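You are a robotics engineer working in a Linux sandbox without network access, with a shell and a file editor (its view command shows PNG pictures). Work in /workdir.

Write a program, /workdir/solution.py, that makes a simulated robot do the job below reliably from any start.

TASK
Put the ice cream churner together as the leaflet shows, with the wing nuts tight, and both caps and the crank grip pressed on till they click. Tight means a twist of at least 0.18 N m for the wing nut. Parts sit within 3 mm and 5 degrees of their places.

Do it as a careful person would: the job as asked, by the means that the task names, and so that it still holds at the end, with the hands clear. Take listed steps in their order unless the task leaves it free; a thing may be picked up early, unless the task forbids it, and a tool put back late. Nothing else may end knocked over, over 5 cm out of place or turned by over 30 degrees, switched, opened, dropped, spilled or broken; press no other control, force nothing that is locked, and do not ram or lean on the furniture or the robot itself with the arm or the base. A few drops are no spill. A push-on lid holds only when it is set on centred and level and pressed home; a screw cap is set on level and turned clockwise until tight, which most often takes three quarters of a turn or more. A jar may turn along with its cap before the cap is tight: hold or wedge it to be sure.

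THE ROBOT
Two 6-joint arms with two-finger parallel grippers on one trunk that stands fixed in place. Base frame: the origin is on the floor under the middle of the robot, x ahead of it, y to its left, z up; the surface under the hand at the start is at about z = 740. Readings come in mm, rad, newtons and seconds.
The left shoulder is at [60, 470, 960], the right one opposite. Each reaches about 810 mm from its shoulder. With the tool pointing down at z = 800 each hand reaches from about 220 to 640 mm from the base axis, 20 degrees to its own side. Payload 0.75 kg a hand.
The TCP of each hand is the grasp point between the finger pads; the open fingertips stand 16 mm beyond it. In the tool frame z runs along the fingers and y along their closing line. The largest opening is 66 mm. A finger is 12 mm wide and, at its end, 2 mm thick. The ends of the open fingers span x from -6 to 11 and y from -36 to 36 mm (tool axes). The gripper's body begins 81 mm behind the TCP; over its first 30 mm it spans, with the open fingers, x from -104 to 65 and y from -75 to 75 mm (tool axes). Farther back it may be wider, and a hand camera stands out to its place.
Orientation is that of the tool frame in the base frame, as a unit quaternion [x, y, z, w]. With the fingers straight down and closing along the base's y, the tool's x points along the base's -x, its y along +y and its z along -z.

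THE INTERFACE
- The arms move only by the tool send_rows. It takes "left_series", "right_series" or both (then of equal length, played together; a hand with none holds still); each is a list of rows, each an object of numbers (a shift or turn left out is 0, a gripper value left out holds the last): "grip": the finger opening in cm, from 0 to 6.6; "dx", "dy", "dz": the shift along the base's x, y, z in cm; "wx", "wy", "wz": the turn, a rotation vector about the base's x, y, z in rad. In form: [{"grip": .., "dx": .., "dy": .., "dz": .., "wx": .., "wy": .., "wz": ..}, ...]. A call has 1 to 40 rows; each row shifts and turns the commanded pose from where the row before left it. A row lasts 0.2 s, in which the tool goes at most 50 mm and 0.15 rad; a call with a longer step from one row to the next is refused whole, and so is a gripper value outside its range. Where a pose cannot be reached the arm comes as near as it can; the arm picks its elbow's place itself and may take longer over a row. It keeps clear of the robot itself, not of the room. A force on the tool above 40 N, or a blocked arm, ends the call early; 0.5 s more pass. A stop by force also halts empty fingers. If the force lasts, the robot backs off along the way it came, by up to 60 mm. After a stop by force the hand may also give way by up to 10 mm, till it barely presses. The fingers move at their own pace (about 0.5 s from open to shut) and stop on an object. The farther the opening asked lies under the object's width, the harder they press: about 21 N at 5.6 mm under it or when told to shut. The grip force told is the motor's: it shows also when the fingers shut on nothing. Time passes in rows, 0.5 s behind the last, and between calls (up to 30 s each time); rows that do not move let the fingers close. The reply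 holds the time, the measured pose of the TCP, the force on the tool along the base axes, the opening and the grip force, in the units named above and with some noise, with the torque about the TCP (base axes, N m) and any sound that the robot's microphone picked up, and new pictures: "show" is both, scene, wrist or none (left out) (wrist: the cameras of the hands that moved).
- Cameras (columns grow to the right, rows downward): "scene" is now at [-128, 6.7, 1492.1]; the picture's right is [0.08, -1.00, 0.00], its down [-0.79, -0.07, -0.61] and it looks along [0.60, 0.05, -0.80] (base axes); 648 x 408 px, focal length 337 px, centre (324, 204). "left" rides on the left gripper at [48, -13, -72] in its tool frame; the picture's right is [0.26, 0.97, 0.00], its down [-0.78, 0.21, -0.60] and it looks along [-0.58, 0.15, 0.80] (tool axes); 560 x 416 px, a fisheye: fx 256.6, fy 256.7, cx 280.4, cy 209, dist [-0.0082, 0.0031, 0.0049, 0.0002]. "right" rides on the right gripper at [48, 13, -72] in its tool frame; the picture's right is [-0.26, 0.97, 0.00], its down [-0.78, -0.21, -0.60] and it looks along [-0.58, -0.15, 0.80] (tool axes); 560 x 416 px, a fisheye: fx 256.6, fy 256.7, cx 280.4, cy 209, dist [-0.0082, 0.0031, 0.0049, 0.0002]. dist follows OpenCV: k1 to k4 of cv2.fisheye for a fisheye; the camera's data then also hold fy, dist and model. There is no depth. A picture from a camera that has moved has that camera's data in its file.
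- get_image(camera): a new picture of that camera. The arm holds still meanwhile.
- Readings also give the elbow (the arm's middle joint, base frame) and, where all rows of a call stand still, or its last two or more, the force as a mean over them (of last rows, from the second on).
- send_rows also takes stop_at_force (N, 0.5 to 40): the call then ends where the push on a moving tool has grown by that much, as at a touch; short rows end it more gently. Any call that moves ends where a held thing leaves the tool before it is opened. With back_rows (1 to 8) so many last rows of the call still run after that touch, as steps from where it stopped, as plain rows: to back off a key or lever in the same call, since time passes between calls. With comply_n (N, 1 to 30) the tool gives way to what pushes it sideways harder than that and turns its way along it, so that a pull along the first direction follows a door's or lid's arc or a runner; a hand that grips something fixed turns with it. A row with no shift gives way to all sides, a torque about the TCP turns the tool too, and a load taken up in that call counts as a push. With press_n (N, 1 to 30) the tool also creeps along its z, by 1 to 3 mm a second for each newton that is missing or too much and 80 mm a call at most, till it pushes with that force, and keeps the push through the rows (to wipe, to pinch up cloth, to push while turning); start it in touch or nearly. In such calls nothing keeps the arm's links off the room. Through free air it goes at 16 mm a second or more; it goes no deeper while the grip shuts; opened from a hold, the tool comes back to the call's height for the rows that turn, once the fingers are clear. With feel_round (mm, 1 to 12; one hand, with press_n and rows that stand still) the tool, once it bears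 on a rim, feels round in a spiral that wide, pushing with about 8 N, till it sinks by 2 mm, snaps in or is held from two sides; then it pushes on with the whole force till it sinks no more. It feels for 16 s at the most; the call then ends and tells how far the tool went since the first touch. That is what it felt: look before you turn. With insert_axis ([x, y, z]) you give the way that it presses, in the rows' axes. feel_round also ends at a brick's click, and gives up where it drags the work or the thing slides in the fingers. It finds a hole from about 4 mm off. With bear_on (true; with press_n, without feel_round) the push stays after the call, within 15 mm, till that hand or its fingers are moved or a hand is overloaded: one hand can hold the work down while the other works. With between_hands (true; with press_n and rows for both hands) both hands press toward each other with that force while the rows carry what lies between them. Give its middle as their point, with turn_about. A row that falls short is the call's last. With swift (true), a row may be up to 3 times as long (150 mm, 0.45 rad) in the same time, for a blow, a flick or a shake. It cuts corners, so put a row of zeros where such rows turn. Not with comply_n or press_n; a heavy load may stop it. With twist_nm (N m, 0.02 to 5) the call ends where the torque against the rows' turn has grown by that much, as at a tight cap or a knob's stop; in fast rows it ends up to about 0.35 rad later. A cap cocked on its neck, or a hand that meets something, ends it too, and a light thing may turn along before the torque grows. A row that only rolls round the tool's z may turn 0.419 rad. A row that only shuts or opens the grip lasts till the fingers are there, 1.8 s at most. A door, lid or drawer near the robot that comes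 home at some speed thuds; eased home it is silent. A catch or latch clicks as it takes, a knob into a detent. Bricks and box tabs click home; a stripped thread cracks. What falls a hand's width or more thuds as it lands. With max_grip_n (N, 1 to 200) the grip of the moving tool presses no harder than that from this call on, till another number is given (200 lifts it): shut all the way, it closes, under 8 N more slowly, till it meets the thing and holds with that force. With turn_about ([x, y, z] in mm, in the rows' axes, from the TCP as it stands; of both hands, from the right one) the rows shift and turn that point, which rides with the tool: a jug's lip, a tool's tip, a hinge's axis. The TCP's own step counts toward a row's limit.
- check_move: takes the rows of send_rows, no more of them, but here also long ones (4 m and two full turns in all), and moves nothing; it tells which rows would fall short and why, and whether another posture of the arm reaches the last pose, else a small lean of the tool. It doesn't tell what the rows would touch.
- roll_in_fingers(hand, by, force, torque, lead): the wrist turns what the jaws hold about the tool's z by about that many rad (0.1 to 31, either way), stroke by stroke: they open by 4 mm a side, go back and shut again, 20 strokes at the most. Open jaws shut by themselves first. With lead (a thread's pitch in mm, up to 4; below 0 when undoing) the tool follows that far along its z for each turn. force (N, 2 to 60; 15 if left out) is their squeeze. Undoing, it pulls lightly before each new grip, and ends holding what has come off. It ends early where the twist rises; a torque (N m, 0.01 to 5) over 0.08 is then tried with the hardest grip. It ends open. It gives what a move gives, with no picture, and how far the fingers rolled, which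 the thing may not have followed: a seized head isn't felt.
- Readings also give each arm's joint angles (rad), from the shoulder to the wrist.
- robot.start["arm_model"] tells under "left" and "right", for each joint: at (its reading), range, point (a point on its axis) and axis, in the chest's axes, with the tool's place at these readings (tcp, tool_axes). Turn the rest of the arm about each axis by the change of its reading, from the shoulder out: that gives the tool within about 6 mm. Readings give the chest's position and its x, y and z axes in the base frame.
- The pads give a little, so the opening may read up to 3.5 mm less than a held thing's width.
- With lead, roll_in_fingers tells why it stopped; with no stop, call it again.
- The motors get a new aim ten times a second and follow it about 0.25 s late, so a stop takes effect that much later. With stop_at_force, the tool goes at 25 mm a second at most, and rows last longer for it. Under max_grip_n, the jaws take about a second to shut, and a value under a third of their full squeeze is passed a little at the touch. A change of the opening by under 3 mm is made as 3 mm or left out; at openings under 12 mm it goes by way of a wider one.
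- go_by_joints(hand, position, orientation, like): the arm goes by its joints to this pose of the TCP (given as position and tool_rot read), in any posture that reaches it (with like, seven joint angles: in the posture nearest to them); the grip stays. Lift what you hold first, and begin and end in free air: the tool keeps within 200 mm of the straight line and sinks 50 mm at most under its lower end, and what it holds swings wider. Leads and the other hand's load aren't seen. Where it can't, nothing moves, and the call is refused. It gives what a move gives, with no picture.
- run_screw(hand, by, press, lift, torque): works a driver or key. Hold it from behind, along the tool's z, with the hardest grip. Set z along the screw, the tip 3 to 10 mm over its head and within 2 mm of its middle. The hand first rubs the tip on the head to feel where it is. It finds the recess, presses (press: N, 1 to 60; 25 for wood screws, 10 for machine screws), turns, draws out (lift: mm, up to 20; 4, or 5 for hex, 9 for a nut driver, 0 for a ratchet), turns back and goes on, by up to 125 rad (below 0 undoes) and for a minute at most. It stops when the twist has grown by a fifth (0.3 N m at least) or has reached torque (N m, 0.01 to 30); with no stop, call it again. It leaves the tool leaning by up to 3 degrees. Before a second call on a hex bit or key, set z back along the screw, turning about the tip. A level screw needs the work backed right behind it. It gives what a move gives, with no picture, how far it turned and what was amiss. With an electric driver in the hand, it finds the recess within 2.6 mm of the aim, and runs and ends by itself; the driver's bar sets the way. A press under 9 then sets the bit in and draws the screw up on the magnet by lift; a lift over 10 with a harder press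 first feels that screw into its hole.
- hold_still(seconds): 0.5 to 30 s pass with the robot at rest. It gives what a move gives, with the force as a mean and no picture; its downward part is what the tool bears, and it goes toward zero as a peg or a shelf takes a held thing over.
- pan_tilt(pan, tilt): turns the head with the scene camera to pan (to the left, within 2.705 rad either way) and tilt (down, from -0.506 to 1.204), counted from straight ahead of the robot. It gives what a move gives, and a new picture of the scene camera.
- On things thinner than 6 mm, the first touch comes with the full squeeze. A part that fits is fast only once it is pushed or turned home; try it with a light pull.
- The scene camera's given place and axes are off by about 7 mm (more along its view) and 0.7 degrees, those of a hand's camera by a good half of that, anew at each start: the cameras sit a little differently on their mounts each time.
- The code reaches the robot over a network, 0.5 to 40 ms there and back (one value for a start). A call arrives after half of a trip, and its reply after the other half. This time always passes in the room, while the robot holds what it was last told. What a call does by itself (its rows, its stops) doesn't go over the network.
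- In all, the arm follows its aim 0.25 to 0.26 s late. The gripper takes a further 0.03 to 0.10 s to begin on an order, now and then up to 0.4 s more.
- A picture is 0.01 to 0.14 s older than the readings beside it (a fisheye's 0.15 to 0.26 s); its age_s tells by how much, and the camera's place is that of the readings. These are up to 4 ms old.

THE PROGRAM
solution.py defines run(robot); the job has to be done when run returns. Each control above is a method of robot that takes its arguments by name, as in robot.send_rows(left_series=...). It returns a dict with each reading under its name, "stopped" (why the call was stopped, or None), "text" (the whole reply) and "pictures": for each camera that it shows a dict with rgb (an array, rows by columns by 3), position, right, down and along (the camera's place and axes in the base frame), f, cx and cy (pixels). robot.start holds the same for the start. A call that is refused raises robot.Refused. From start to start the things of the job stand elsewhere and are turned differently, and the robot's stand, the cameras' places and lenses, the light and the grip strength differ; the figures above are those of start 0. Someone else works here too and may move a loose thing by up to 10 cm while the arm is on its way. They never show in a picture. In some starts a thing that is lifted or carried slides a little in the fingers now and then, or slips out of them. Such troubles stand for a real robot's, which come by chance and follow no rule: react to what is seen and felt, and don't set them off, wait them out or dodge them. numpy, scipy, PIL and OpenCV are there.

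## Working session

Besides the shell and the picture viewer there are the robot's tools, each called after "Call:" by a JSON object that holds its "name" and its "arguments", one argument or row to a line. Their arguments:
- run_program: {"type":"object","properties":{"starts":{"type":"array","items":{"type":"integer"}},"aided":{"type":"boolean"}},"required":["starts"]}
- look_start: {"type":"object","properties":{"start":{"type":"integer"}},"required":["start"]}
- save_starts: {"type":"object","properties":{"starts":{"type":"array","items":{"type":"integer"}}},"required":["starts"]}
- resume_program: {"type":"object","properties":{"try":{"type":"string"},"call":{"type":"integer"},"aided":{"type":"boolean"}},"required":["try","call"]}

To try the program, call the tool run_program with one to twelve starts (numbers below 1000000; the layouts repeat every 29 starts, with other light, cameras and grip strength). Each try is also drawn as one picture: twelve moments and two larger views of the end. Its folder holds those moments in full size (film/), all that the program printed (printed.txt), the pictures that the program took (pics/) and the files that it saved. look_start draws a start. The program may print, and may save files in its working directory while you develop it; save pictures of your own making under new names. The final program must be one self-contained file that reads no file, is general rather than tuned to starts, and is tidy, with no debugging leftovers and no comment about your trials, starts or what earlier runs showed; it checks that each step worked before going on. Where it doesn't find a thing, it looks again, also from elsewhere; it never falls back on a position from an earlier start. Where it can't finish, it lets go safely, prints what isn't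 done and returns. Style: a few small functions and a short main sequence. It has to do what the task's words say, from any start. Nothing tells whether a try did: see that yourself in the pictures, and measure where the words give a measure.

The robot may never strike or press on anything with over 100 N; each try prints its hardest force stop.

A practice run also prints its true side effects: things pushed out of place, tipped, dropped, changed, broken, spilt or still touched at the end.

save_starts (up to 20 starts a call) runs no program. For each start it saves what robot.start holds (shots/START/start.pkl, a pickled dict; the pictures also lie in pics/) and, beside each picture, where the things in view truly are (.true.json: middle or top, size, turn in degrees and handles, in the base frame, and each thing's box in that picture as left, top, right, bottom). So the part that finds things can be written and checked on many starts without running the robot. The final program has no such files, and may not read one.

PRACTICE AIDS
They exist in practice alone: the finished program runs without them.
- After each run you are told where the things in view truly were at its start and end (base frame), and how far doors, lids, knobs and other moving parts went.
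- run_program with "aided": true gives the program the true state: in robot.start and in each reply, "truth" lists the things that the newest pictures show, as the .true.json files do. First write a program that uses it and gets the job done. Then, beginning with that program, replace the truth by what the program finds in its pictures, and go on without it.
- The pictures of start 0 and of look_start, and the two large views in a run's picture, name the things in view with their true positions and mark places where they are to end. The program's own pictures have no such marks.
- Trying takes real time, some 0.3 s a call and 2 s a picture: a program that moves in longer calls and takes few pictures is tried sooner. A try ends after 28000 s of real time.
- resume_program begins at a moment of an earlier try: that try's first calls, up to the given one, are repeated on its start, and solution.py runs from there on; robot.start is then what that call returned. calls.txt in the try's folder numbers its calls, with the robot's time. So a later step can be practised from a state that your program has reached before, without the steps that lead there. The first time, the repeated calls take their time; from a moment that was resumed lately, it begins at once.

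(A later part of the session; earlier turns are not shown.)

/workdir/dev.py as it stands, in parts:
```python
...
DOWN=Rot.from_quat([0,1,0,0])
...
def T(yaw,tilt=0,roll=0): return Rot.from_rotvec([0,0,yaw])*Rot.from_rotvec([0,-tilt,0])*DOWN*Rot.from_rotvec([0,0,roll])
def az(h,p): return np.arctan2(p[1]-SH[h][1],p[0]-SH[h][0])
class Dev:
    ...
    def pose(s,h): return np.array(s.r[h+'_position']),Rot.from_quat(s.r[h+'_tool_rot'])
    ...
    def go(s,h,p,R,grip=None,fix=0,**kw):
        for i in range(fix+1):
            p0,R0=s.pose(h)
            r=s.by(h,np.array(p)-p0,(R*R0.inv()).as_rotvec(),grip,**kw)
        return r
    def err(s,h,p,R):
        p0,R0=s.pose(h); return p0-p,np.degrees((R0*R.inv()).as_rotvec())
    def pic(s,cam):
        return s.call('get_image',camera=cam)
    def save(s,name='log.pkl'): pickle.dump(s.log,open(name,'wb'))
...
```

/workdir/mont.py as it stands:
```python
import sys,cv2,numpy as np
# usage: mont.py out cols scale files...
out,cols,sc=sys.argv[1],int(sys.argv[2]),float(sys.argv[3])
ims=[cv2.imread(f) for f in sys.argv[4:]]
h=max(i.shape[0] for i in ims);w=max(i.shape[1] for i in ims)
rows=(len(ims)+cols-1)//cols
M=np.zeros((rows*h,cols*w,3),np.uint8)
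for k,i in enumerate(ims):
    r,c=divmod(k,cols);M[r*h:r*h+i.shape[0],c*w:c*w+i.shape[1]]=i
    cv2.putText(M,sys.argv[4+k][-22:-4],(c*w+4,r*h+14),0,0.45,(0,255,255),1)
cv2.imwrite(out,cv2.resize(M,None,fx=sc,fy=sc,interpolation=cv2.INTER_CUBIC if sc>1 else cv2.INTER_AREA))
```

Call:
{"name": "run_program", "arguments": {
  "starts": [5]
}}

```text
start 5: the program ran to its end; ended at 61 s after 57 calls; force stops 0; side effects: none; picture: runs/006_start5/film.png
truly, at the start (base frame, mm): churn tub middle [325.0, 117.0, 823.0], turned -166.0 degrees; cold pack middle [513.0, 512.0, 789.0], turned -180.0 degrees; cold pack middle [361.0, 560.0, 789.0], turned -32.0 degrees; cold pack middle [556.0, 394.0, 789.0], turned 128.0 degrees; cold pack middle [467.0, 275.0, 789.0], turned 129.0 degrees; churn can middle [395.0, 439.0, 797.0], turned 8.0 degrees; churn dasher middle [246.0, 289.0, 826.0], turned 177.0 degrees; churn lid middle [240.0, 470.0, 753.0], turned -116.0 degrees; churn bridge middle [472.0, -157.0, 773.0], turned -83.0 degrees; small gear middle [521.0, 47.0, 750.0], turned 56.0 degrees; large gear middle [345.0, -238.0, 754.0], turned -1.0 degrees; wing nut middle [265.0, -362.0, 746.0], turned 109.0 degrees; wing nut middle [290.0, -91.0, 746.0], turned 53.0 degrees; white shaft cap middle [411.0, -12.0, 748.0], turned -27.0 degrees; black axle cap middle [371.0, -340.0, 748.0], turned 75.0 degrees; wooden crank grip middle [304.0, -150.0, 749.0], turned -178.0 degrees
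truly, at the end (base frame, mm): churn tub middle [325.0, 117.0, 823.0], turned -166.0 degrees; cold pack middle [513.0, 512.0, 789.0], turned -180.0 degrees; cold pack middle [361.0, 560.0, 789.0], turned -32.0 degrees; cold pack middle [556.0, 394.0, 789.0], turned 128.0 degrees; cold pack middle [467.0, 275.0, 789.0], turned 129.0 degrees; churn can middle [395.0, 439.0, 797.0], turned 8.0 degrees; churn dasher middle [246.0, 289.0, 826.0], turned 177.0 degrees; churn lid middle [240.0, 470.0, 753.0], turned -116.0 degrees; churn bridge middle [472.0, -157.0, 773.0], turned -83.0 degrees; small gear middle [521.0, 47.0, 750.0], turned 56.0 degrees; large gear middle [345.0, -238.0, 754.0], turned -1.0 degrees; wing nut middle [265.0, -362.0, 746.0], turned 109.0 degrees; wing nut middle [290.0, -91.0, 746.0], turned 53.0 degrees; white shaft cap middle [411.0, -12.0, 748.0], turned -27.0 degrees; black axle cap middle [371.0, -340.0, 748.0], turned 75.0 degrees; wooden crank grip middle [304.0, -150.0, 749.0], turned -178.0 degrees
  -3.8   0.2   0.26 -0.01 -0.5  -5.1   8.5  -2.1 ]
 [ 3.8  -3.9   0.2   0.26 -0.01 -0.5  -2.2   3.6   0.2 ]
 [ 3.9  -4.    0.2   0.1  -0.05 -0.5  -0.7  -0.2   0.5 ]
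 [ 3.8  -3.9  -1.7   0.1  -0.05 -0.5   4.   -5.5   1.6 ]
 [ 3.6  -3.5  -2.5   0.26 -0.01 -0.5   4.2  -5.6   2.  ]
 [ 3.1  -2.8  -3.6   0.36  0.19 -0.5   4.9  -6.3   2.1 ]
 [ 2.6  -2.9  -4.7   0.42  0.29 -0.5   4.6  -7.4   1.9 ]
 [ 2.3  -2.2  -5.    0.57  0.34 -0.5   5.   -7.4   1.4 ]]
axis 1 1
[[  2.2   -1.9   -6.2    0.57   0.34  -0.5    6.4   -8.2    1.  ]
 [  2.1   -1.8   -6.5    0.57   0.34  -0.5    5.4   -8.2    0.8 ]
 [  1.2   -0.8   -9.2    0.78   0.49  -0.5    7.1  -10.2    1.  ]
 [  1.    -0.4   -7.7    0.63   0.44  -0.5    6.9   -9.2    0.3 ]
 [  0.2    0.5   -8.3    0.63   0.44  -0.5    6.6  -10.5    0.6 ]
 [ -0.3    1.5   -7.7    0.63   0.44  -0.5    5.9   -9.     0.8 ]
 [ -1.     2.4   -8.1    0.63   0.44  -0.5    6.3   -9.8    0.3 ]
 [ -1.1    2.7   -8.     0.63   0.44  -0.5    5.5   -9.2   -0.4 ]]
axis 1 -1
[[-1.1   2.8  -7.8   0.63  0.44 -0.5   3.8  -5.7  -0.9 ]
 [-1.5   3.   -7.8   0.78  0.49 -0.5   1.5  -1.3  -2.2 ]
 [-1.7   3.2  -7.5   0.78  0.49 -0.5  -0.8   1.5  -2.1 ]
 [-1.3   2.9  -6.2   0.63  0.44 -0.5  -3.    4.7  -3.5 ]
 [-1.2   2.8  -5.9   0.63  0.44 -0.5  -1.9   3.8  -3.1 ]
 [-0.1   1.2  -1.8   0.36  0.19 -0.5  -4.2   7.2  -1.7 ]
 [ 0.1   0.8  -1.3   0.21  0.15 -0.5  -5.7   8.2  -2.4 ]
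 [ 0.6  -0.3   0.5   0.05  0.1  -0.5  -5.2   9.6  -1.8 ]]
axis 2 1
[[ 0.6  -0.5   0.5   0.05  0.1  -0.5  -5.2   7.9  -1.7 ]
 [ 0.8  -0.6   2.    0.21  0.15 -0.5  -5.    9.3  -1.8 ]
 [ 0.7  -0.7   2.3   0.21  0.15 -0.5  -4.8   9.1  -2.1 ]
 [ 0.7  -0.5   3.4   0.21  0.15 -0.5  -2.    5.5  -1.8 ]
 [ 1.   -1.1   4.3   0.21  0.15 -0.5  -5.4   9.   -2.9 ]
 [ 0.7  -0.9   4.4   0.21  0.15 -0.5  -4.2   7.2  -1.8 ]
 [ 0.5  -0.6   4.6   0.36  0.19 -0.5  -3.    6.3  -2.6 ]
 [ 0.3  -0.9   6.5   0.21  0.15 -0.6  -3.5   8.   -2.2 ]]
axis 2 -1
[[ 0.6  -1.3   6.7   0.21  0.15 -0.6  -0.4   2.2   0.  ]
 [ 0.7  -1.6   6.7   0.05  0.1  -0.6  -2.4   4.4  -1.1 ]
 [ 1.3  -2.7   6.6  -0.21 -0.15 -0.6   1.5  -1.9   1.3 ]
 [ 1.3  -2.9   6.5  -0.21 -0.15 -0.6  -1.    2.4   1.2 ]
 [ 1.6  -3.2   5.3  -0.36 -0.19 -0.6   1.2  -1.4   1.2 ]
 [ 1.6  -3.4   5.1  -0.36 -0.19 -0.6   1.5  -1.8   2.5 ]
 [ 1.3  -3.    3.4  -0.21 -0.15 -0.6   2.5  -2.5   2.9 ]
 [ 1.3  -3.2   2.9  -0.36 -0.19 -0.5   1.   -1.8   1.8 ]]
[ 1.1 -2.9  2.1] [-0.21 -0.15 -0.6 ]
[ 0.9 -2.8  1.7] [-0.21 -0.15 -0.6 ]
[ 0.7 -2.9  1.5] [-0.21 -0.15 -0.6 ]
```

```bash
cd /workdir; head -c 3000 runs/006_start5/printed.txt
```

```text
fix 0 [-0.5  3.7 -2.6] [0.02 0.51 0.33] [-6.4, 7.7, -1.6] 5.9
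fix 1 [1.3 0.6 1.2] [-0.26 -0.25  0.07] [-5.5, 10.2, -1.9] 6.8
fix 2 [ 0.6  0.5 -0.4] [ 0.1  -0.05 -0.08] [-4.1, 8.9, -1.8] 7.8
fix 3 [0.6 0.2 0.4] [ 0.1  -0.05 -0.08] [-6.3, 9.2, -2.5] 8.7
dict_keys(['stopped', 'text', 'taken', 'pictures'])
taken
axis 0 1
[[ 0.8  -0.3   0.2   0.1  -0.05 -0.08 -6.1   8.9  -2.1 ]
 [ 0.8  -0.5   0.3   0.1  -0.05 -0.08 -5.3   8.3  -2.2 ]
 [ 0.9  -0.6   0.1   0.1  -0.05 -0.19 -5.5   8.9  -3.1 ]
 [ 1.2  -1.   -0.2   0.26 -0.01 -0.24 -5.9   9.1  -2.  ]
 [ 1.7  -1.8   0.3   0.26 -0.01 -0.34 -6.3   8.   -1.8 ]
 [ 1.8  -1.9   0.    0.26 -0.01 -0.34 -5.8   8.8  -2.4 ]
 [ 2.7  -2.8   0.2   0.26 -0.01 -0.5  -6.6   8.9  -1.9 ]
 [ 3.4  -3.6   0.7   0.1  -0.05 -0.5  -6.2   7.8  -2.2 ]]
axis 0 -1
[[ 3.7  -3.8   0.2   0.26 -0.01 -0.5  -5.1   8.5  -2.1 ]
 [ 3.8  -3.9   0.2   0.26 -0.01 -0.5  -2.2   3.6   0.2 ]
 [ 3.9  -4.    0.2   0.1  -0.05 -0.5  -0.7  -0.2   0.5 ]
 [ 3.8  -3.9  -1.7   0.1  -0.05 -0.5   4.   -5.5   1.6 ]
 [ 3.6  -3.5  -2.5   0.26 -0.01 -0.5   4.2  -5.6   2.  ]
 [ 3.1  -2.8  -3.6   0.36  0.19 -0.5   4.9  -6.3   2.1 ]
 [ 2.6  -2.9  -4.7   0.42  0.29 -0.5   4.6  -7.4   1.9 ]
 [ 2.3  -2.2  -5.    0.57  0.34 -0.5   5.   -7.4   1.4 ]]
axis 1 1
[[  2.2   -1.9   -6.2    0.57   0.34  -0.5    6.4   -8.2    1.  ]
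 [  2.1   -1.8   -6.5    0.57   0.34  -0.5    5.4   -8.2    0.8 ]
 [  1.2   -0.8   -9.2    0.78   0.49  -0.5    7.1  -10.2    1.  ]
 [  1.    -0.4   -7.7    0.63   0.44  -0.5    6.9   -9.2    0.3 ]
 [  0.2    0.5   -8.3    0.63   0.44  -0.5    6.6  -10.5    0.6 ]
 [ -0.3    1.5   -7.7    0.63   0.44  -0.5    5.9   -9.     0.8 ]
 [ -1.     2.4   -8.1    0.63   0.44  -0.5    6.3   -9.8    0.3 ]
 [ -1.1    2.7   -8.     0.63   0.44  -0.5    5.5   -9.2   -0.4 ]]
axis 1 -1
[[-1.1   2.8  -7.8   0.63  0.44 -0.5   3.8  -5.7  -0.9 ]
 [-1.5   3.   -7.8   0.78  0.49 -0.5   1.5  -1.3  -2.2 ]
 [-1.7   3.2  -7.5   0.78  0.49 -0.5  -0.8   1.5  -2.1 ]
 [-1.3   2.9  -6.2   0.63  0.44 -0.5  -3.    4.7  -3.5 ]
 [-1.2   2.8  -5.9   0.63  0.44 -0.5  -1.9   3.8  -3.1 ]
 [-0.1   1.2  -1.8   0.36  0.19 -0.5  -4.2   7.2  -1.7 ]
 [ 0.1   0.8  -1.3   0.21  0.15 -0.5  -5.7   8.2  -2.4 ]
 [ 0.6  -0.3   0.5   0.05  0.1  -0.5  -5.2   9.6  -1.8 ]]
axis 2 1
[[ 0.6  -0.5   0.5   0.05  0.1  -0.5  -5.2   7.9  -1.7 ]
 [ 0.8  -0.6   2.    0.21  0.15 -0.5  -5.    9.3  -1.8 ]
 [ 0.7  -0.7   2.3   0.21  0.15 -0.5  -4.8   9.1  -2.1 ]
 [ 0.7  -0.5   3.4   0.21  0.15 -0.5  -2.    5.5  -1.8 ]
 [ 1.   -1.1   4.3   0.21  0.15 -0.5  -5.4   9.   -2.9 ]
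 [ 0.7  -0.9   4.4   0.21  0.15 -0.5  -4.2   7.2  -1.8 ]
 [ 0.5  -0.6   4.6   0.36  0.19 -0.5  -3.    6.3  -2.6 ]
 [ 0.3  -0.9   6.5   0.21  0.15 -0.6  -3.5   8.   -2.2 ]]
axis 2 -1
[[ 0.6  -1.3   6.7   0.21  0.15 -0.6  -0.4   2.2   0.  ]
 [ 0.7  -1.6   6.7   0.05  0.1  -0.6  -2.4   4.4  -1.1 ]
 [ 1.3  -2.7   6.6  -0.21 -0.15 -0.6   1.5  -1.9   1.3 ]
 [ 1.3  -2.9   6.5  -0.21 -0.15 -0.6  -1.    2.4   1.2 ]
 [ 1.6  -3.2   5.3  -0.36 -0.19 -0.6   1.2  -1.4
```

```bash
cd /workdir; cat > kin.py <<'E'
import numpy as np
from scipy.spatial.transform import Rotation as Rot
SH={'left':np.array([60,470,960.]),'right':np.array([60,-470,960.])}
UP=np.hypot(300,60); OFF=np.arctan2(60,300); FORE=300.; HAND=200.
def Rx(a): c,s=np.cos(a),np.sin(a); return np.array([[1,0,0],[0,c,-s],[0,s,c]])
def Ry(a): c,s=np.cos(a),np.sin(a); return np.array([[c,0,s],[0,1,0],[-s,0,c]])
def Rz(a): c,s=np.cos(a),np.sin(a); return np.array([[c,-s,0],[s,c,0],[0,0,1]])
# q: six joints in a right-handed convention (left arm's 1,5,7 readings negated)
def qread(h,r):
    q=np.array(r[h+'_joint angles'])[[0,1,3,4,5,6]]
    return q*([-1,1,1,-1,1,-1] if h=='left' else 1)
def fk(h,q):
    A=Rz(q[0])@Ry(q[1]); B=A@Ry(q[2]); C=B@Rx(q[3])@Ry(q[4])@Rx(q[5])
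    w=SH[h]+A@[60,0,300]+B@[FORE,0,0]
    R=C@Ry(np.pi/2)
    return w+R[:,2]*HAND,R
def ik(h,p,R):
    w=np.array(p)-R[:,2]*HAND-SH[h]
    q0=np.arctan2(w[1],w[0]); r=np.hypot(w[0],w[1]); d=np.linalg.norm(w)
    a=np.arccos(np.clip((UP**2+d*d-FORE**2)/(2*UP*d),-1,1)); e=np.arccos(np.clip((UP**2+FORE**2-d*d)/(2*UP*FORE),-1,1))
    q1=np.arctan2(r,w[2])-a-OFF; q2=np.pi-e+OFF
    M=(Rz(q0)@Ry(q1+q2-np.pi/2)).T@R@Ry(-np.pi/2)
    q4=np.arccos(np.clip(M[0,0],-1,1)); q3=np.arctan2(M[1,0],-M[2,0]); q5=np.arctan2(M[0,1],M[0,2])
    return np.array([q0,q1,q2,q3,q4,q5])
def fk(h,q):
    A=Rz(q[0])@Ry(q[1]); B=A@Ry(q[2]-np.pi/2); C=B@Rx(q[3])@Ry(q[4])@Rx(q[5])
    w=SH[h]+A@[60,0,300]+B@[FORE,0,0]
    R=C@Ry(np.pi/2)
    return w+R[:,2]*HAND,R
E
python3 - <<'E'
import pickle,numpy as np
from kin import *
np.set_printoptions(precision=4,suppress=True,linewidth=170)
for s in (0,1):
  d=pickle.load(open(f'shots/{s}/start.pkl','rb'))
  for h in('left','right'):
    q=np.array(d['arm_model'][h]['at'])[[0,1,3,4,5,6]]
    R=Rot.from_quat(d[h+'_tool_rot']).as_matrix()
    print(h,q,ik(h,d[h+'_position'],R), fk(h,ik(h,d[h+'_position'],R))[0]-d[h+'_position'])
L=pickle.load(open('runs/004_start0/log.pkl','rb')) if 0 else pickle.load(open('runs/006_start5/log.pkl','rb'))
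for r in L:
    if 'left_position' in r:
        R=Rot.from_quat(r['left_tool_rot']).as_matrix()
        print(r['t'],qread('left',r),ik('left',r['left_position'],R),r['left_moment'])
E
```

```text
left [ 0.7051  0.1244  1.4308 -0.0002  1.6087  0.7011] [-0.7052  0.1226  1.4314  0.0003  1.6089 -0.7012] [-0.  0.  0.]
right [0.9242 0.3801 1.3167 0.0007 1.4669 0.9203] [0.9241 0.3794 1.3166 0.0003 1.4683 0.9201] [0. 0. 0.]
left [-0.8166  0.0321  1.5027 -0.0014  1.6341 -0.814 ] [0.817  0.032  1.5022 0.0008 1.6357 0.8131] [0. 0. 0.]
right [ 0.9372  0.4292  1.2364 -0.0007  1.4968  0.9306] [ 0.9381  0.4271  1.2383 -0.0026  1.4966  0.9323] [ 0.  0. -0.]
3.4 [-0.246  0.15   1.557 -0.002  1.457 -0.243] [-0.2466  0.1489  1.5591  0.0005  1.4564 -0.2447] [0.04, -0.04, 0.04]
5.9 [-0.983  0.48   1.229 -0.007  1.438  0.003] [-0.9821  0.4787  1.2301 -0.0074  1.438   0.0016] [-0.02, -0.03, 0.08]
6.8 [-0.986  0.485  1.21   0.002  1.442  0.002] [-0.986   0.4817  1.2123  0.0011  1.4414  0.0011] [-0.13, 0.03, -0.07]
7.8 [-0.988  0.49   1.204  0.002  1.449  0.002] [-0.9876  0.4868  1.2093  0.0018  1.4465  0.0021] [-0.07, -0.05, 0.06]
8.7 [-0.988  0.49   1.203  0.002  1.452  0.002] [-0.9879  0.4874  1.2056  0.0018  1.4495  0.0018] [-0.04, -0.04, 0.08]
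9.7 [-0.988  0.492  1.199  0.002  1.452  0.003] [-0.9881  0.4895  1.2028  0.0018  1.4502  0.0016] [-0.02, -0.08, 0.06]
10.6 [-0.988  0.492  1.199  0.002  1.452  0.003] [-0.9884  0.4901  1.2015  0.0018  1.451   0.0013] [-0.04, -0.07, 0.09]
11.6 [-0.988  0.494  1.199  0.002  1.452  0.003] [-0.9883  0.4907  1.2011  0.0018  1.4507  0.0032] [-0.03, -0.05, 0.09]
12.5 [-0.988  0.496  1.196  0.002  1.454  0.005] [-0.9886  0.4949  1.1953  0.0026  1.4551  0.0037] [-0.07, -0.06, 0.1]
13.4 [-0.988  0.501  1.185  0.002  1.459  0.007] [-0.9886  0.4983  1.1879  0.0026  1.459   0.0055] [-0.05, -0.06, 0.06]
14.3 [-0.988  0.501  1.185  0.002  1.459  0.009] [-0.9886  0.499   1.1878  0.0026  1.4585  0.0055] [-0.01, -0.04, 0.11]
15.3 [-0.988  0.506  1.178  0.002  1.463  0.01 ] [-0.988   0.5037  1.1792  0.0026  1.4623  0.0088] [-0.02, -0.03, 0.08]
16.2 [-0.988  0.51   1.171  0.002  1.464  0.01 ] [-0.9874  0.5055  1.1746  0.0018  1.4624  0.0095] [-0.06, -0.08, 0.09]
17.2 [-0.986  0.511  1.169  0.002  1.464  0.01 ] [-0.9875  0.5092  1.1702  0.0026  1.4659  0.0093] [-0.03, -0.05, 0.06]
18.1 [-0.986  0.511  1.169  0.002  1.466  0.01 ] [-0.9874  0.5097  1.1693  0.0026  1.4663  0.0094] [0.09, 0.04, 0.1]
19.0 [-0.986  0.511  1.169  0.002  1.464  0.01 ] [-0.987   0.5081  1.1719  0.0018  1.4625  0.0099] [0.08, 0.02, 0.07]
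20.0 [-0.986  0.511  1.175  0.002  1.459  0.01 ] [-0.9871  0.5084  1.1778  0.0018  1.4563  0.0098] [0.06, 0.0, 0.02]
20.9 [-0.986  0.511  1.178  0.002  1.457  0.01 ] [-0.9873  0.5092  1.1792  0.0026  1.4568  0.0095] [0.08, 0.06, -0.03]
21.8 [-0.988  0.511  1.182  0.002  1.456  0.01 ] [-0.9866  0.5091  1.1831  0.0007  1.4566  0.0104] [0.06, 0.02, -0.03]
22.8 [-0.988  0.511  1.185  0.002  1.456  0.01 ] [-0.9872  0.5102  1.1849 -0.0002  1.4554  0.0099] [0.08, 0.03, -0.07]
23.7 [-0.988  0.511  1.187  0.002  1.454  0.01 ] [-0.9872  0.5096  1.187   0.0006  1.4567  0.0098] [0.07, 0.04, -0.13]
24.6 [-0.988  0.511  1.192  0.002  1.452  0.01 ] [-0.9871  0.509   1.192   0.0006  1.4523  0.0099] [0.1, 0.04, -0.12]
25.6 [-0.988  0.51   1.194 -0.     1.45   0.01 ] [-0.9871  0.5086  1.1936  0.0006  1.451   0.0099] [0.06, 0.0, -0.05]
26.5 [-0.988  0.51   1.203 -0.     1.445  0.01 ] [-0.9875  0.5084  1.2032  0.0005  1.4462  0.0095] [0.07, 0.0, -0.05]
27.4 [-0.988  0.506  1.204 -0.     1.445  0.01 ] [-0.9871  0.5038  1.2057 -0.0003  1.4455  0.0101] [-0.04, 0.02, -0.08]
28.4 [-0.988  0.503  1.211 -0.     1.443  0.01 ] [-0.9874  0.4996  1.2148 -0.0003  1.4407  0.0097] [0.1, 0.06, -0.01]
29.3 [-0.988  0.497  1.216 -0.     1.442  0.01 ] [-0.9871  0.495   1.2203 -0.0003  1.4397  0.01  ] [0.06, 0.02, -0.01]
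30.3 [-0.988  0.494  1.225 -0.     1.438  0.01 ] [-0.9873  0.4909  1.2284 -0.0003  1.4357  0.0098] [0.08, 0.04, 0.07]
31.2 [-0.988  0.492  1.229 -0.     1.436  0.01 ] [-0.9871  0.4897  1.2301 -0.0003  1.4352  0.01  ] [0.05, -0.02, 0.04]
32.1 [-0.988  0.492  1.229 -0.     1.436  0.01 ] [-0.987   0.4893  1.2301 -0.0003  1.4356  0.0101] [-0.06, -0.03, 0.05]
33.1 [-0.988  0.49   1.229 -0.     1.438  0.01 ] [-0.9878  0.4899  1.2291  0.0005  1.4387  0.0092] [-0.03, -0.06, -0.01]
34.0 [-0.988  0.49   1.229 -0.     1.44   0.01 ] [-0.9879  0.4887  1.2301  0.0005  1.4389  0.0091] [-0.05, -0.04, 0.02]
34.9 [-0.988  0.49   1.223 -0.     1.442  0.01 ] [-0.9873  0.4877  1.2274 -0.0003  1.44    0.0099] [-0.07, -0.07, -0.05]
35.9 [-0.988  0.49   1.223 -0.     1.442  0.01 ] [-0.9872  0.488   1.2258 -0.0003  1.4412  0.0099] [-0.05, -0.03, -0.01]
36.8 [-0.988  0.49   1.21  -0.     1.45   0.01 ] [-0.9876  0.4885  1.2111  0.0007  1.4491  0.0094] [-0.08, -0.05, -0.03]
37.7 [-0.988  0.49   1.208 -0.     1.45   0.01 ] [-0.9873  0.4879  1.2104 -0.0001  1.4477  0.0098] [-0.04, -0.05, -0.06]
38.7 [-0.988  0.492  1.199 -0.     1.454  0.01 ] [-0.9874  0.4896  1.2017 -0.0009  1.4521  0.0098] [-0.07, -0.07, -0.06]
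39.6 [-0.988  0.492  1.197 -0.     1.454  0.01 ] [-0.9876  0.4902  1.2006 -0.0009  1.4525  0.0096] [-0.01, -0.05, -0.06]
40.5 [-0.988  0.492  1.192 -0.     1.461  0.01 ] [-0.9877  0.4924  1.192  -0.0001  1.4617  0.0094] [-0.02, -0.08, -0.11]
41.5 [-0.988  0.492  1.192 -0.     1.461  0.01 ] [-0.988   0.4923  1.1911 -0.0001  1.4627  0.0091] [-0.05, -0.05, -0.07]
42.4 [-0.988  0.494  1.187 -0.     1.464  0.01 ] [-0.9878  0.4912  1.1892 -0.0001  1.4656  0.0093] [-0.06, -0.01, -0.05]
43.4 [-0.988  0.494  1.183 -0.     1.468  0.009] [-0.9879  0.4934  1.1825 -0.0001  1.4701  0.0092] [-0.03, -0.06, -0.09]
44.3 [-0.988  0.494  1.183 -0.     1.471  0.009] [-0.9882  0.4921  1.1844 -0.0001  1.4696  0.0089] [-0.03, -0.07, -0.09]
45.2 [-0.99   0.494  1.182 -0.     1.473  0.009] [-0.9886  0.4927  1.1827  0.0007  1.4733  0.0085] [-0.06, -0.06, -0.08]
46.1 [-0.99   0.494  1.176 -0.     1.478  0.009] [-0.9889  0.4904  1.1802 -0.0001  1.4755  0.01  ] [-0.08, -0.03, -0.07]
47.1 [-0.99   0.494  1.176 -0.     1.477  0.009] [-0.9888  0.4923  1.1764 -0.0001  1.4774  0.01  ] [0.07, 0.06, -0.06]
48.0 [-0.99   0.494  1.176 -0.     1.475  0.009] [-0.9887  0.4913  1.1779 -0.0009  1.4741  0.0103] [0.08, 0.05, -0.05]
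49.0 [-0.99   0.494  1.176 -0.     1.47   0.009] [-0.9893  0.4914  1.1782  0.0001  1.4675  0.0095] [0.07, 0.01, -0.12]
49.9 [-0.99   0.494  1.176 -0.     1.468  0.009] [-0.9895  0.4921  1.1774  0.0001  1.4676  0.0093] [0.05, 0.03, -0.08]
50.8 [-0.99   0.494  1.178 -0.     1.463  0.009] [-0.989   0.4921  1.1815 -0.0007  1.4609  0.0099] [0.02, 0.02, -0.05]
51.8 [-0.99   0.494  1.178 -0.     1.463  0.009] [-0.9892  0.4928  1.1809 -0.0007  1.4607  0.0097] [0.07, 0.02, -0.03]
52.7 [-0.99   0.494  1.185 -0.     1.457  0.009] [-0.9896  0.4937  1.1852  0.0001  1.4583  0.0092] [0.1, 0.04, -0.11]
53.6 [-0.99   0.496  1.187 -0.     1.454  0.009] [-0.9895  0.4924  1.1889 -0.0007  1.4531  0.0077] [0.06, 0.06, -0.1]
56.2 [-0.99   0.496  1.189 -0.     1.454  0.009] [-0.9899  0.4935  1.1899  0.0001  1.4538  0.009 ] [0.09, 0.05, -0.06]
58.7 [-0.99   0.496  1.189 -0.     1.454  0.009] [-0.9901  0.4929  1.1921  0.0001  1.4521  0.0088] [0.08, 0.03, -0.06]
61.2 [-0.991  0.496  1.19  -0.     1.454  0.009] [-0.9905  0.4929  1.1928  0.0001  1.4514  0.0083] [0.04, 0.06, -0.1]
```

```bash
cd /workdir; cat > solution.py <<'E'
import sys; sys.path.insert(0,'/workdir')
from dev import *
import kin
np.set_printoptions(precision=1,suppress=True,linewidth=170)
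def run(robot):
    d=Dev(robot)
    h='left'
    cmd=[np.array(d.r[h+'_position']),Rot.from_quat(d.r[h+'_tool_rot']).as_matrix()]
    def meas(): return kin.ik(h,d.r[h+'_position'],Rot.from_quat(d.r[h+'_tool_rot']).as_matrix())
    def play(qs,**kw):
        rows=[]
        for q in qs:
            p,R=kin.fk(h,q); e=(p-cmd[0])/10; w=Rot.from_matrix(R@cmd[1].T).as_rotvec(); cmd[:]=p,R
            rows.append(dict(dx=e[0],dy=e[1],dz=e[2],wx=w[0],wy=w[1],wz=w[2]))
        return d.rows(h,rows,**kw)
    d.go('right',[330,-520,1080],DOWN)
    p=np.array([330,60,980.]); R=T(az('left',p)).as_matrix()
    q0=meas(); q=kin.ik(h,p,R)
    play([q0+(q-q0)*k/20 for k in range(1,21)]); print('arrive',(meas()-q)*1e3)
    for a in list(np.arange(0,.041,.005))+list(np.arange(.035,-.041,-.005))+list(np.arange(-.035,.001,.005)):
        play([q+a]); print('%.0f'%(a*1e3),(meas()-q)*1e3,(meas()-q-a)*1e3)
    rng=np.random.default_rng(0)
    for k in range(6):
        q1=q+rng.uniform(-.01,.01,6)
        amp=np.array([.03,.02,.02,.015,.015,.015])
        play([q1+amp*(1-i/10)*(-1)**i for i in range(11)]); print('dither',(meas()-q1)*1e3, d.pose(h)[0]-kin.fk(h,q1)[0],d.r['left_wrist_force'])
    for k in range(6):
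        q1=q+rng.uniform(-.01,.01,6)
        amp=np.array([.03,.02,.02,.015,.015,.015])
        play([q1+amp*(1-(i//2)/10)*(-1)**(i//2) for i in range(22)]); print('dither2',(meas()-q1)*1e3, d.pose(h)[0]-kin.fk(h,q1)[0],d.r['left_wrist_force'])
E
```

```text
(no output)
```

Call:
{"name": "run_program", "arguments": {
  "starts": [5]
}}

```text
start 5: the program ran to its end; ended at 79 s after 47 calls; force stops 0; side effects: none; picture: runs/007_start5/film.png
truly, at the start (base frame, mm): churn tub middle [325.0, 117.0, 823.0], turned -166.0 degrees; cold pack middle [513.0, 512.0, 789.0], turned -180.0 degrees; cold pack middle [361.0, 560.0, 789.0], turned -32.0 degrees; cold pack middle [556.0, 394.0, 789.0], turned 128.0 degrees; cold pack middle [467.0, 275.0, 789.0], turned 129.0 degrees; churn can middle [395.0, 439.0, 797.0], turned 8.0 degrees; churn dasher middle [246.0, 289.0, 826.0], turned 177.0 degrees; churn lid middle [240.0, 470.0, 753.0], turned -116.0 degrees; churn bridge middle [472.0, -157.0, 773.0], turned -83.0 degrees; small gear middle [521.0, 47.0, 750.0], turned 56.0 degrees; large gear middle [345.0, -238.0, 754.0], turned -1.0 degrees; wing nut middle [265.0, -362.0, 746.0], turned 109.0 degrees; wing nut middle [290.0, -91.0, 746.0], turned 53.0 degrees; white shaft cap middle [411.0, -12.0, 748.0], turned -27.0 degrees; black axle cap middle [371.0, -340.0, 748.0], turned 75.0 degrees; wooden crank grip middle [304.0, -150.0, 749.0], turned -178.0 degrees
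truly, at the end (base frame, mm): churn tub middle [325.0, 117.0, 823.0], turned -166.0 degrees; cold pack middle [513.0, 512.0, 789.0], turned -180.0 degrees; cold pack middle [361.0, 560.0, 789.0], turned -32.0 degrees; cold pack middle [556.0, 394.0, 789.0], turned 128.0 degrees; cold pack middle [467.0, 275.0, 789.0], turned 129.0 degrees; churn can middle [395.0, 439.0, 797.0], turned 8.0 degrees; churn dasher middle [246.0, 289.0, 826.0], turned 177.0 degrees; churn lid middle [240.0, 470.0, 753.0], turned -116.0 degrees; churn bridge middle [472.0, -157.0, 773.0], turned -83.0 degrees; small gear middle [521.0, 47.0, 750.0], turned 56.0 degrees; large gear middle [345.0, -238.0, 754.0], turned -1.0 degrees; wing nut middle [265.0, -362.0, 746.0], turned 109.0 degrees; wing nut middle [290.0, -91.0, 746.0], turned 53.0 degrees; white shaft cap middle [411.0, -12.0, 748.0], turned -27.0 degrees; black axle cap middle [371.0, -340.0, 748.0], turned 75.0 degrees; wooden crank grip middle [304.0, -150.0, 749.0], turned -178.0 degrees
  4.9  7.9]
25 [31.  31.3 30.6 23.5 30.2 34.3] [ 6.   6.3  5.6 -1.5  5.2  9.3]
20 [29.5 31.6 22.3 15.3 27.5 33.5] [ 9.5 11.6  2.3 -4.7  7.5 13.5]
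15 [22.  31.1 22.7 12.2 10.7 27.9] [ 7.  16.1  7.7 -2.8 -4.3 12.9]
10 [17.9 29.4 18.4  8.3  6.  18.7] [ 7.9 19.4  8.4 -1.7 -4.   8.7]
5 [16.4 25.  19.4 -3.3  1.3 19.1] [11.4 20.  14.4 -8.3 -3.7 14.1]
0 [ 5.  20.6 12.6 -0.8  2.6  9.2] [ 5.  20.6 12.6 -0.8  2.6  9.2]
-5 [ 2.8 12.7 13.  -3.2 -7.   7.2] [ 7.8 17.7 18.   1.8 -2.  12.2]
-10 [ -1.8   8.5   9.5 -10.9 -14.7   0.5] [ 8.2 18.5 19.5 -0.9 -4.7 10.5]
-15 [ -7.6   6.7  -2.2 -15.7 -17.6  -5. ] [ 7.4 21.7 12.8 -0.7 -2.6 10. ]
-20 [-12.7   2.4  -6.9 -20.3 -25.   -7. ] [ 7.3 22.4 13.1 -0.3 -5.  13. ]
-25 [-14.1  -3.6  -7.  -30.5 -29.4 -16.7] [10.9 21.4 18.  -5.5 -4.4  8.3]
-30 [-21.2  -5.2 -21.8 -33.9 -26.7 -23.8] [ 8.8 24.8  8.2 -3.9  3.3  6.2]
-35 [-26.7  -9.9 -28.7 -37.2 -33.4 -26.5] [ 8.3 25.1  6.3 -2.2  1.6  8.5]
-40 [-33.8 -21.5 -27.7 -38.1 -44.8 -30.9] [ 6.2 18.5 12.3  1.9 -4.8  9.1]
-35 [-33.5 -21.  -27.7 -38.  -45.2 -33.3] [  1.5  14.    7.3  -3.  -10.2   1.7]
-30 [-29.7 -22.1 -23.9 -37.1 -37.8 -29.6] [ 0.3  7.9  6.1 -7.1 -7.8  0.4]
-25 [-28.1 -21.7 -16.6 -27.1 -35.  -28.5] [ -3.1   3.3   8.4  -2.1 -10.   -3.5]
-20 [-21.5 -22.  -14.8 -25.2 -28.1 -24.8] [-1.5 -2.   5.2 -5.2 -8.1 -4.8]
-15 [-17.9 -20.3 -11.7 -21.4 -23.7 -21.4] [-2.9 -5.3  3.3 -6.4 -8.7 -6.4]
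-10 [-13.  -20.3  -2.1 -12.6 -16.7 -17. ] [ -3.  -10.3   7.9  -2.6  -6.7  -7. ]
-5 [ -2.8 -13.6   0.8 -11.8 -11.7  -0.6] [ 2.2 -8.6  5.8 -6.8 -6.7  4.4]
0 [  0.2 -10.    6.7  -7.7  -7.7   2.1] [  0.2 -10.    6.7  -7.7  -7.7   2.1]
dither [ 1.9  4.6  9.  -5.6 -2.8  1.5] [-0.9  1.  -4.9] [-2.5, 2.9, -1.9]
dither [ 2.   6.6  8.9 -5.8 -7.5  1.9] [-0.4  0.2 -5.9] [0.2, -0.6, -0.7]
dither [ 4.  14.1  1.5 -5.6  0.4  3.6] [ 0.6  0.6 -7.3] [0.3, -0.7, -2.0]
dither [ 4.8  5.9 -0.  -8.7  6.6  4.7] [-0.1  1.3 -2.9] [-1.1, 2.9, -1.1]
dither [ 3.8  8.6  0.  -3.8 -1.   4.2] [ 1.1  0.3 -4.2] [1.7, -3.9, 1.5]
dither [ 6.2  5.7  6.  -6.2 -3.6  8.1] [ 1.2  1.4 -4.6] [3.3, -3.0, 0.9]
dither2 [ 2.6  4.4  2.1 -3.9 -7.6  3.4] [ 1.  -0.6 -2.8] [3.6, -5.0, 2.9]
dither2 [ 7.   4.7  7.4 -5.1 -2.1  7.7] [ 1.4  2.3 -4.6] [-2.0, 2.8, -1.1]
dither2 [ 3.1  3.7 10.9 -4.7 -8.1  5.8] [ 0.   1.  -5.1] [0.4, -1.7, -0.2]
dither2 [ 3.9  4.3  1.  -3.1  2.7  6.4] [ 0.7  1.3 -2.4] [-1.0, 2.2, -1.0]
dither2 [ 5.6  5.2  0.9 -5.7 -5.9  6.5] [ 2.  -0.  -2.8] [3.7, -4.8, 3.0]
dither2 [ 4.8  3.1 14.3 -5.2 -5.9  6.2] [ 0.1  2.4 -5.8] [-2.0, 4.2, -3.1]
```

```bash
cd /workdir; head -n 22 runs/007_start5/printed.txt
```

```text
arrive [ 3.8 -7.3 15.7 -3.8 -1.3 -1.6]
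0 [ 3.2 -4.2 11.2 -3.   2.7  0.4] [ 3.2 -4.2 11.2 -3.   2.7  0.4]
5 [ 3.9 -0.7 11.2 -3.   3.7  7.3] [-1.1 -5.7  6.2 -8.  -1.3  2.3]
10 [ 9.  -1.1 22.7  3.2 -1.8 10.3] [ -1.  -11.1  12.7  -6.8 -11.8   0.3]
15 [16.3  8.2 21.5  6.5 14.2 15.6] [ 1.3 -6.8  6.5 -8.5 -0.8  0.6]
20 [19.9 10.6 21.8 13.7 15.2 16. ] [-0.1 -9.4  1.8 -6.3 -4.8 -4. ]
25 [25.  14.8 29.6 16.6 20.1 21.7] [  0.  -10.2   4.6  -8.4  -4.9  -3.3]
30 [26.8 15.5 41.2 25.  18.6 29.9] [ -3.2 -14.5  11.2  -5.  -11.4  -0.1]
35 [33.8 23.3 41.3 28.2 27.4 36.6] [ -1.2 -11.7   6.3  -6.8  -7.6   1.6]
40 [39.  28.6 44.2 30.6 33.4 39.9] [ -1.  -11.4   4.2  -9.4  -6.6  -0.1]
35 [39.1 30.3 44.5 30.6 36.  40. ] [ 4.1 -4.7  9.5 -4.4  1.   5. ]
30 [37.6 30.8 36.9 27.6 34.9 37.9] [ 7.6  0.8  6.9 -2.4  4.9  7.9]
25 [31.  31.3 30.6 23.5 30.2 34.3] [ 6.   6.3  5.6 -1.5  5.2  9.3]
20 [29.5 31.6 22.3 15.3 27.5 33.5] [ 9.5 11.6  2.3 -4.7  7.5 13.5]
15 [22.  31.1 22.7 12.2 10.7 27.9] [ 7.  16.1  7.7 -2.8 -4.3 12.9]
10 [17.9 29.4 18.4  8.3  6.  18.7] [ 7.9 19.4  8.4 -1.7 -4.   8.7]
5 [16.4 25.  19.4 -3.3  1.3 19.1] [11.4 20.  14.4 -8.3 -3.7 14.1]
0 [ 5.  20.6 12.6 -0.8  2.6  9.2] [ 5.  20.6 12.6 -0.8  2.6  9.2]
-5 [ 2.8 12.7 13.  -3.2 -7.   7.2] [ 7.8 17.7 18.   1.8 -2.  12.2]
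-10 [ -1.8   8.5   9.5 -10.9 -14.7   0.5] [ 8.2 18.5 19.5 -0.9 -4.7 10.5]
-15 [ -7.6   6.7  -2.2 -15.7 -17.6  -5. ] [ 7.4 21.7 12.8 -0.7 -2.6 10. ]
-20 [-12.7   2.4  -6.9 -20.3 -25.   -7. ] [ 7.3 22.4 13.1 -0.3 -5.  13. ]
```

```bash
cd /workdir; cat > solution.py <<'E'
import sys; sys.path.insert(0,'/workdir')
from dev import *
def run(robot):
    d=Dev(robot)
    d.go('right',[330,-520,1080],DOWN)
    d.go('left',[330,520,1080],DOWN,show='scene')
    def view(h,p,dist,tilt,roll=0,up=None,yaw=None):
        p=np.array(p,float); a=az(h,p) if yaw is None else yaw; R=T(a,tilt,roll)
        t=p-R.apply([-15,0,dist])
        if up:
            c,Rc=d.pose(h); d.go(h,[c[0],c[1],max(up,c[2])],Rc); d.go(h,[t[0],t[1],up],R)
        d.go(h,t,R,fix=1); d.pic(h); print(len(d.log),h,p,dist,tilt,roll,*d.err(h,t,R))
    h='right'
    for p in ([265,-362,746],[371,-340,748],[345,-238,760],[304,-150,749],[290,-91,746]):
        view(h,p,35,0,up=860); view(h,p,35,0,1.5); view(h,p,35,0,-1.5); view(h,p,30,0.5)
    p=[472,-157,770]
    view(h,p,70,0,up=900); view(h,p,70,0,1.2); view(h,p,70,0,-1.5); view(h,p,70,0.6)
    view(h,[440,-157,780],30,0.6)
    view(h,[411,-12,748],35,0.3,up=900)
    d.go(h,[400,-100,1000],T(0.8,.3));d.go(h,[330,-520,1080],DOWN)
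    h='left'
    p=[325,117,830]
    view(h,p,130,0,up=1000); view(h,p,130,0,1.5);view(h,p,130,0,-1.5);view(h,p,150,-0.3);view(h,p,160,0.5,up=1000)
    view(h,[412,139,895],40,0,up=980);view(h,[412,139,895],40,0.5)
    view(h,[246,289,880],70,0,up=1000);view(h,[246,289,850],100,0.6);view(h,[246,289,890],45,0,1.5,up=1000)
    view(h,[395,439,850],60,0,up=1000);view(h,[395,439,850],40,-0.45)
    view(h,[240,470,755],60,0,up=1000,yaw=-0.3); view(h,[240,470,755],60,-0.3)
    view(h,[467,275,820],60,0,up=1000);view(h,[467,275,820],60,0,1.5);view(h,[467,275,800],90,0.6)
    view(h,[521,47,750],35,0.45,up=1000)
    d.save()
E
```

```text
(no output)
```

Call:
{"name": "run_program", "arguments": {
  "starts": [5],
  "aided": true
}}

```text
start 5: the program ran to its end; ended at 197 s after 168 calls; force stops 1, the hardest at 40 N; side effects: none; picture: runs/008_start5/film.png
truly, at the start (base frame, mm): churn tub middle [325.0, 117.0, 823.0], turned -166.0 degrees; cold pack middle [513.0, 512.0, 789.0], turned -180.0 degrees; cold pack middle [361.0, 560.0, 789.0], turned -32.0 degrees; cold pack middle [556.0, 394.0, 789.0], turned 128.0 degrees; cold pack middle [467.0, 275.0, 789.0], turned 129.0 degrees; churn can middle [395.0, 439.0, 797.0], turned 8.0 degrees; churn dasher middle [246.0, 289.0, 826.0], turned 177.0 degrees; churn lid middle [240.0, 470.0, 753.0], turned -116.0 degrees; churn bridge middle [472.0, -157.0, 773.0], turned -83.0 degrees; small gear middle [521.0, 47.0, 750.0], turned 56.0 degrees; large gear middle [345.0, -238.0, 754.0], turned -1.0 degrees; wing nut middle [265.0, -362.0, 746.0], turned 109.0 degrees; wing nut middle [290.0, -91.0, 746.0], turned 53.0 degrees; white shaft cap middle [411.0, -12.0, 748.0],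 turned -27.0 degrees; black axle cap middle [371.0, -340.0, 748.0], turned 75.0 degrees; wooden crank grip middle [304.0, -150.0, 749.0], turned -178.0 degrees
truly, at the end (base frame, mm): churn tub middle [325.0, 117.0, 823.0], turned -166.0 degrees; cold pack middle [361.0, 560.0, 789.0], turned -32.0 degrees; cold pack middle [556.0, 394.0, 789.0], turned 128.0 degrees; cold pack middle [467.0, 275.0, 789.0], turned 129.0 degrees; churn can middle [395.0, 439.0, 797.0], turned 8.0 degrees; churn dasher middle [246.0, 289.0, 826.0], turned 177.0 degrees; churn lid middle [240.0, 470.0, 753.0], turned -116.0 degrees; churn bridge middle [472.0, -157.0, 773.0], turned -83.0 degrees; small gear middle [521.0, 47.0, 750.0], turned 56.0 degrees; large gear middle [345.0, -238.0, 754.0], turned -1.0 degrees; wing nut middle [265.0, -362.0, 746.0], turned 109.0 degrees; wing nut middle [290.0, -91.0, 746.0], turned 53.0 degrees; white shaft cap middle [411.0, -12.0, 748.0], turned -27.0 degrees; black axle cap middle [371.0, -340.0, 748.0], turned 75.0 degrees; wooden crank grip middle [304.0, -150.0, 749.0], turned -178.0 degrees; wooden rest middle [502.0, -121.0, 747.0], turned -119.0 degrees
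 the arm can: row 1 (row 1: joint 4, 6 at its end (1 is at the shoulder); short by 7.0 mm and 0.052 rad)']
86 right [ 472. -157.  770.] 70 0.6 0 [ 0.53  2.9  -5.  ] [-1.13 -0.69  0.6 ]
89 right [ 440. -157.  780.] 30 0.6 0 [-0.97 -0.06 -1.39] [ 0.57  0.32 -0.89]
  ! None ['right hand out of reach, approached as far as the arm can: row 2 (row 2: joint 4, 6 at its end (1 is at the shoulder); short by 40.0 mm and 0.105 rad)']
  ! None ['right hand out of reach, approached as far as the arm can: row 4 (row 4: joint 4, 6 at its end (1 is at the shoulder); short by 11.0 mm and 0.052 rad)']
  ! None ['right hand out of reach, approached as far as the arm can: row 2 (row 2: joint 4, 6 at its end (1 is at the shoulder); short by 22.0 mm and 0.07 rad)']
94 right [411. -12. 748.] 35 0.3 0 [  2.21 -16.52  15.8 ] [-0.68 -3.99 -1.35]
  ! None ['right hand out of reach, approached as far as the arm can: row 4 (row 4: joint 4, 6 at its end (1 is at the shoulder); short by 36.0 mm and 0.052 rad)']
  ! None ['right hand out of reach, approached as far as the arm can: row 6 (row 6: joint 4 at its end (1 is at the shoulder); short by 30.0 mm and 0.07 rad)']
101 left [325. 117. 830.] 130 0 0 [-0.09  0.2  -0.5 ] [-0.2  -0.15 -0.23]
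104 left [325. 117. 830.] 130 0 1.5 [-0.03  0.57 -3.4 ] [ 0.28  0.23 -0.35]
107 left [325. 117. 830.] 130 0 -1.5 [ 1.6  -2.37 -5.  ] [0.3  0.21 0.41]
110 left [325. 117. 830.] 150 -0.3 0 [ 0.79 -1.71 -8.33] [ 0.45  0.24 -0.56]
115 left [325. 117. 830.] 160 0.5 0 [ 0.66  0.93 -1.32] [ 0.32 -0.24  0.13]
120 left [412. 139. 895.] 40 0 0 [ 0.83 -1.08  2.4 ] [-0.02 -0.36  0.06]
123 left [412. 139. 895.] 40 0.5 0 [ 2.76  2.55 -0.51] [ 0.15 -0.26  0.57]
128 left [246. 289. 880.] 70 0 0 [-2.45  1.44 -1.9 ] [ 0.4   0.08 -0.09]
131 left [246. 289. 850.] 100 0.6 0 [-0.56 -0.21  0.74] [ 0.03 -0.04 -0.04]
136 left [246. 289. 890.] 45 0 1.5 [-0.17 -1.66 -0.1 ] [-0.21 -0.1  -0.55]
141 left [395. 439. 850.] 60 0 0 [-0.16 -0.08  0.  ] [-0.23  0.01  0.13]
144 left [395. 439. 850.] 40 -0.45 0 [ 1.42  0.26 -1.24] [ 0.09  0.25 -0.02]
149 left [240. 470. 755.] 60 0 0 [-1.87  1.07 -0.9 ] [-0.11  0.02 -0.19]
152 left [240. 470. 755.] 60 -0.3 0 [-0.8  -1.1  -1.35] [-0.03  0.3  -0.23]
157 left [467. 275. 820.] 60 0 0 [-0.77  0.32 -2.3 ] [-0.06  0.25 -0.42]
160 left [467. 275. 820.] 60 0 1.5 [ 2.49 -1.55 -2.2 ] [ 0.06 -0.09 -0.38]
163 left [467. 275. 800.] 90 0.6 0 [-0.21 -0.81  0.39] [-0.02 -0.22  0.08]
168 left [521.  47. 750.] 35 0.45 0 [-3.63  2.18 -5.39] [0.3  0.52 0.1 ]
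```

```bash
cd /workdir; ls runs/008_start5/pics/*.png | wc -l;  python3 mont.py tmp/a.png 4 0.9 $(ls runs/008_start5/pics/*right.png | tail -n +2 | head -12)
```

```text
48
```

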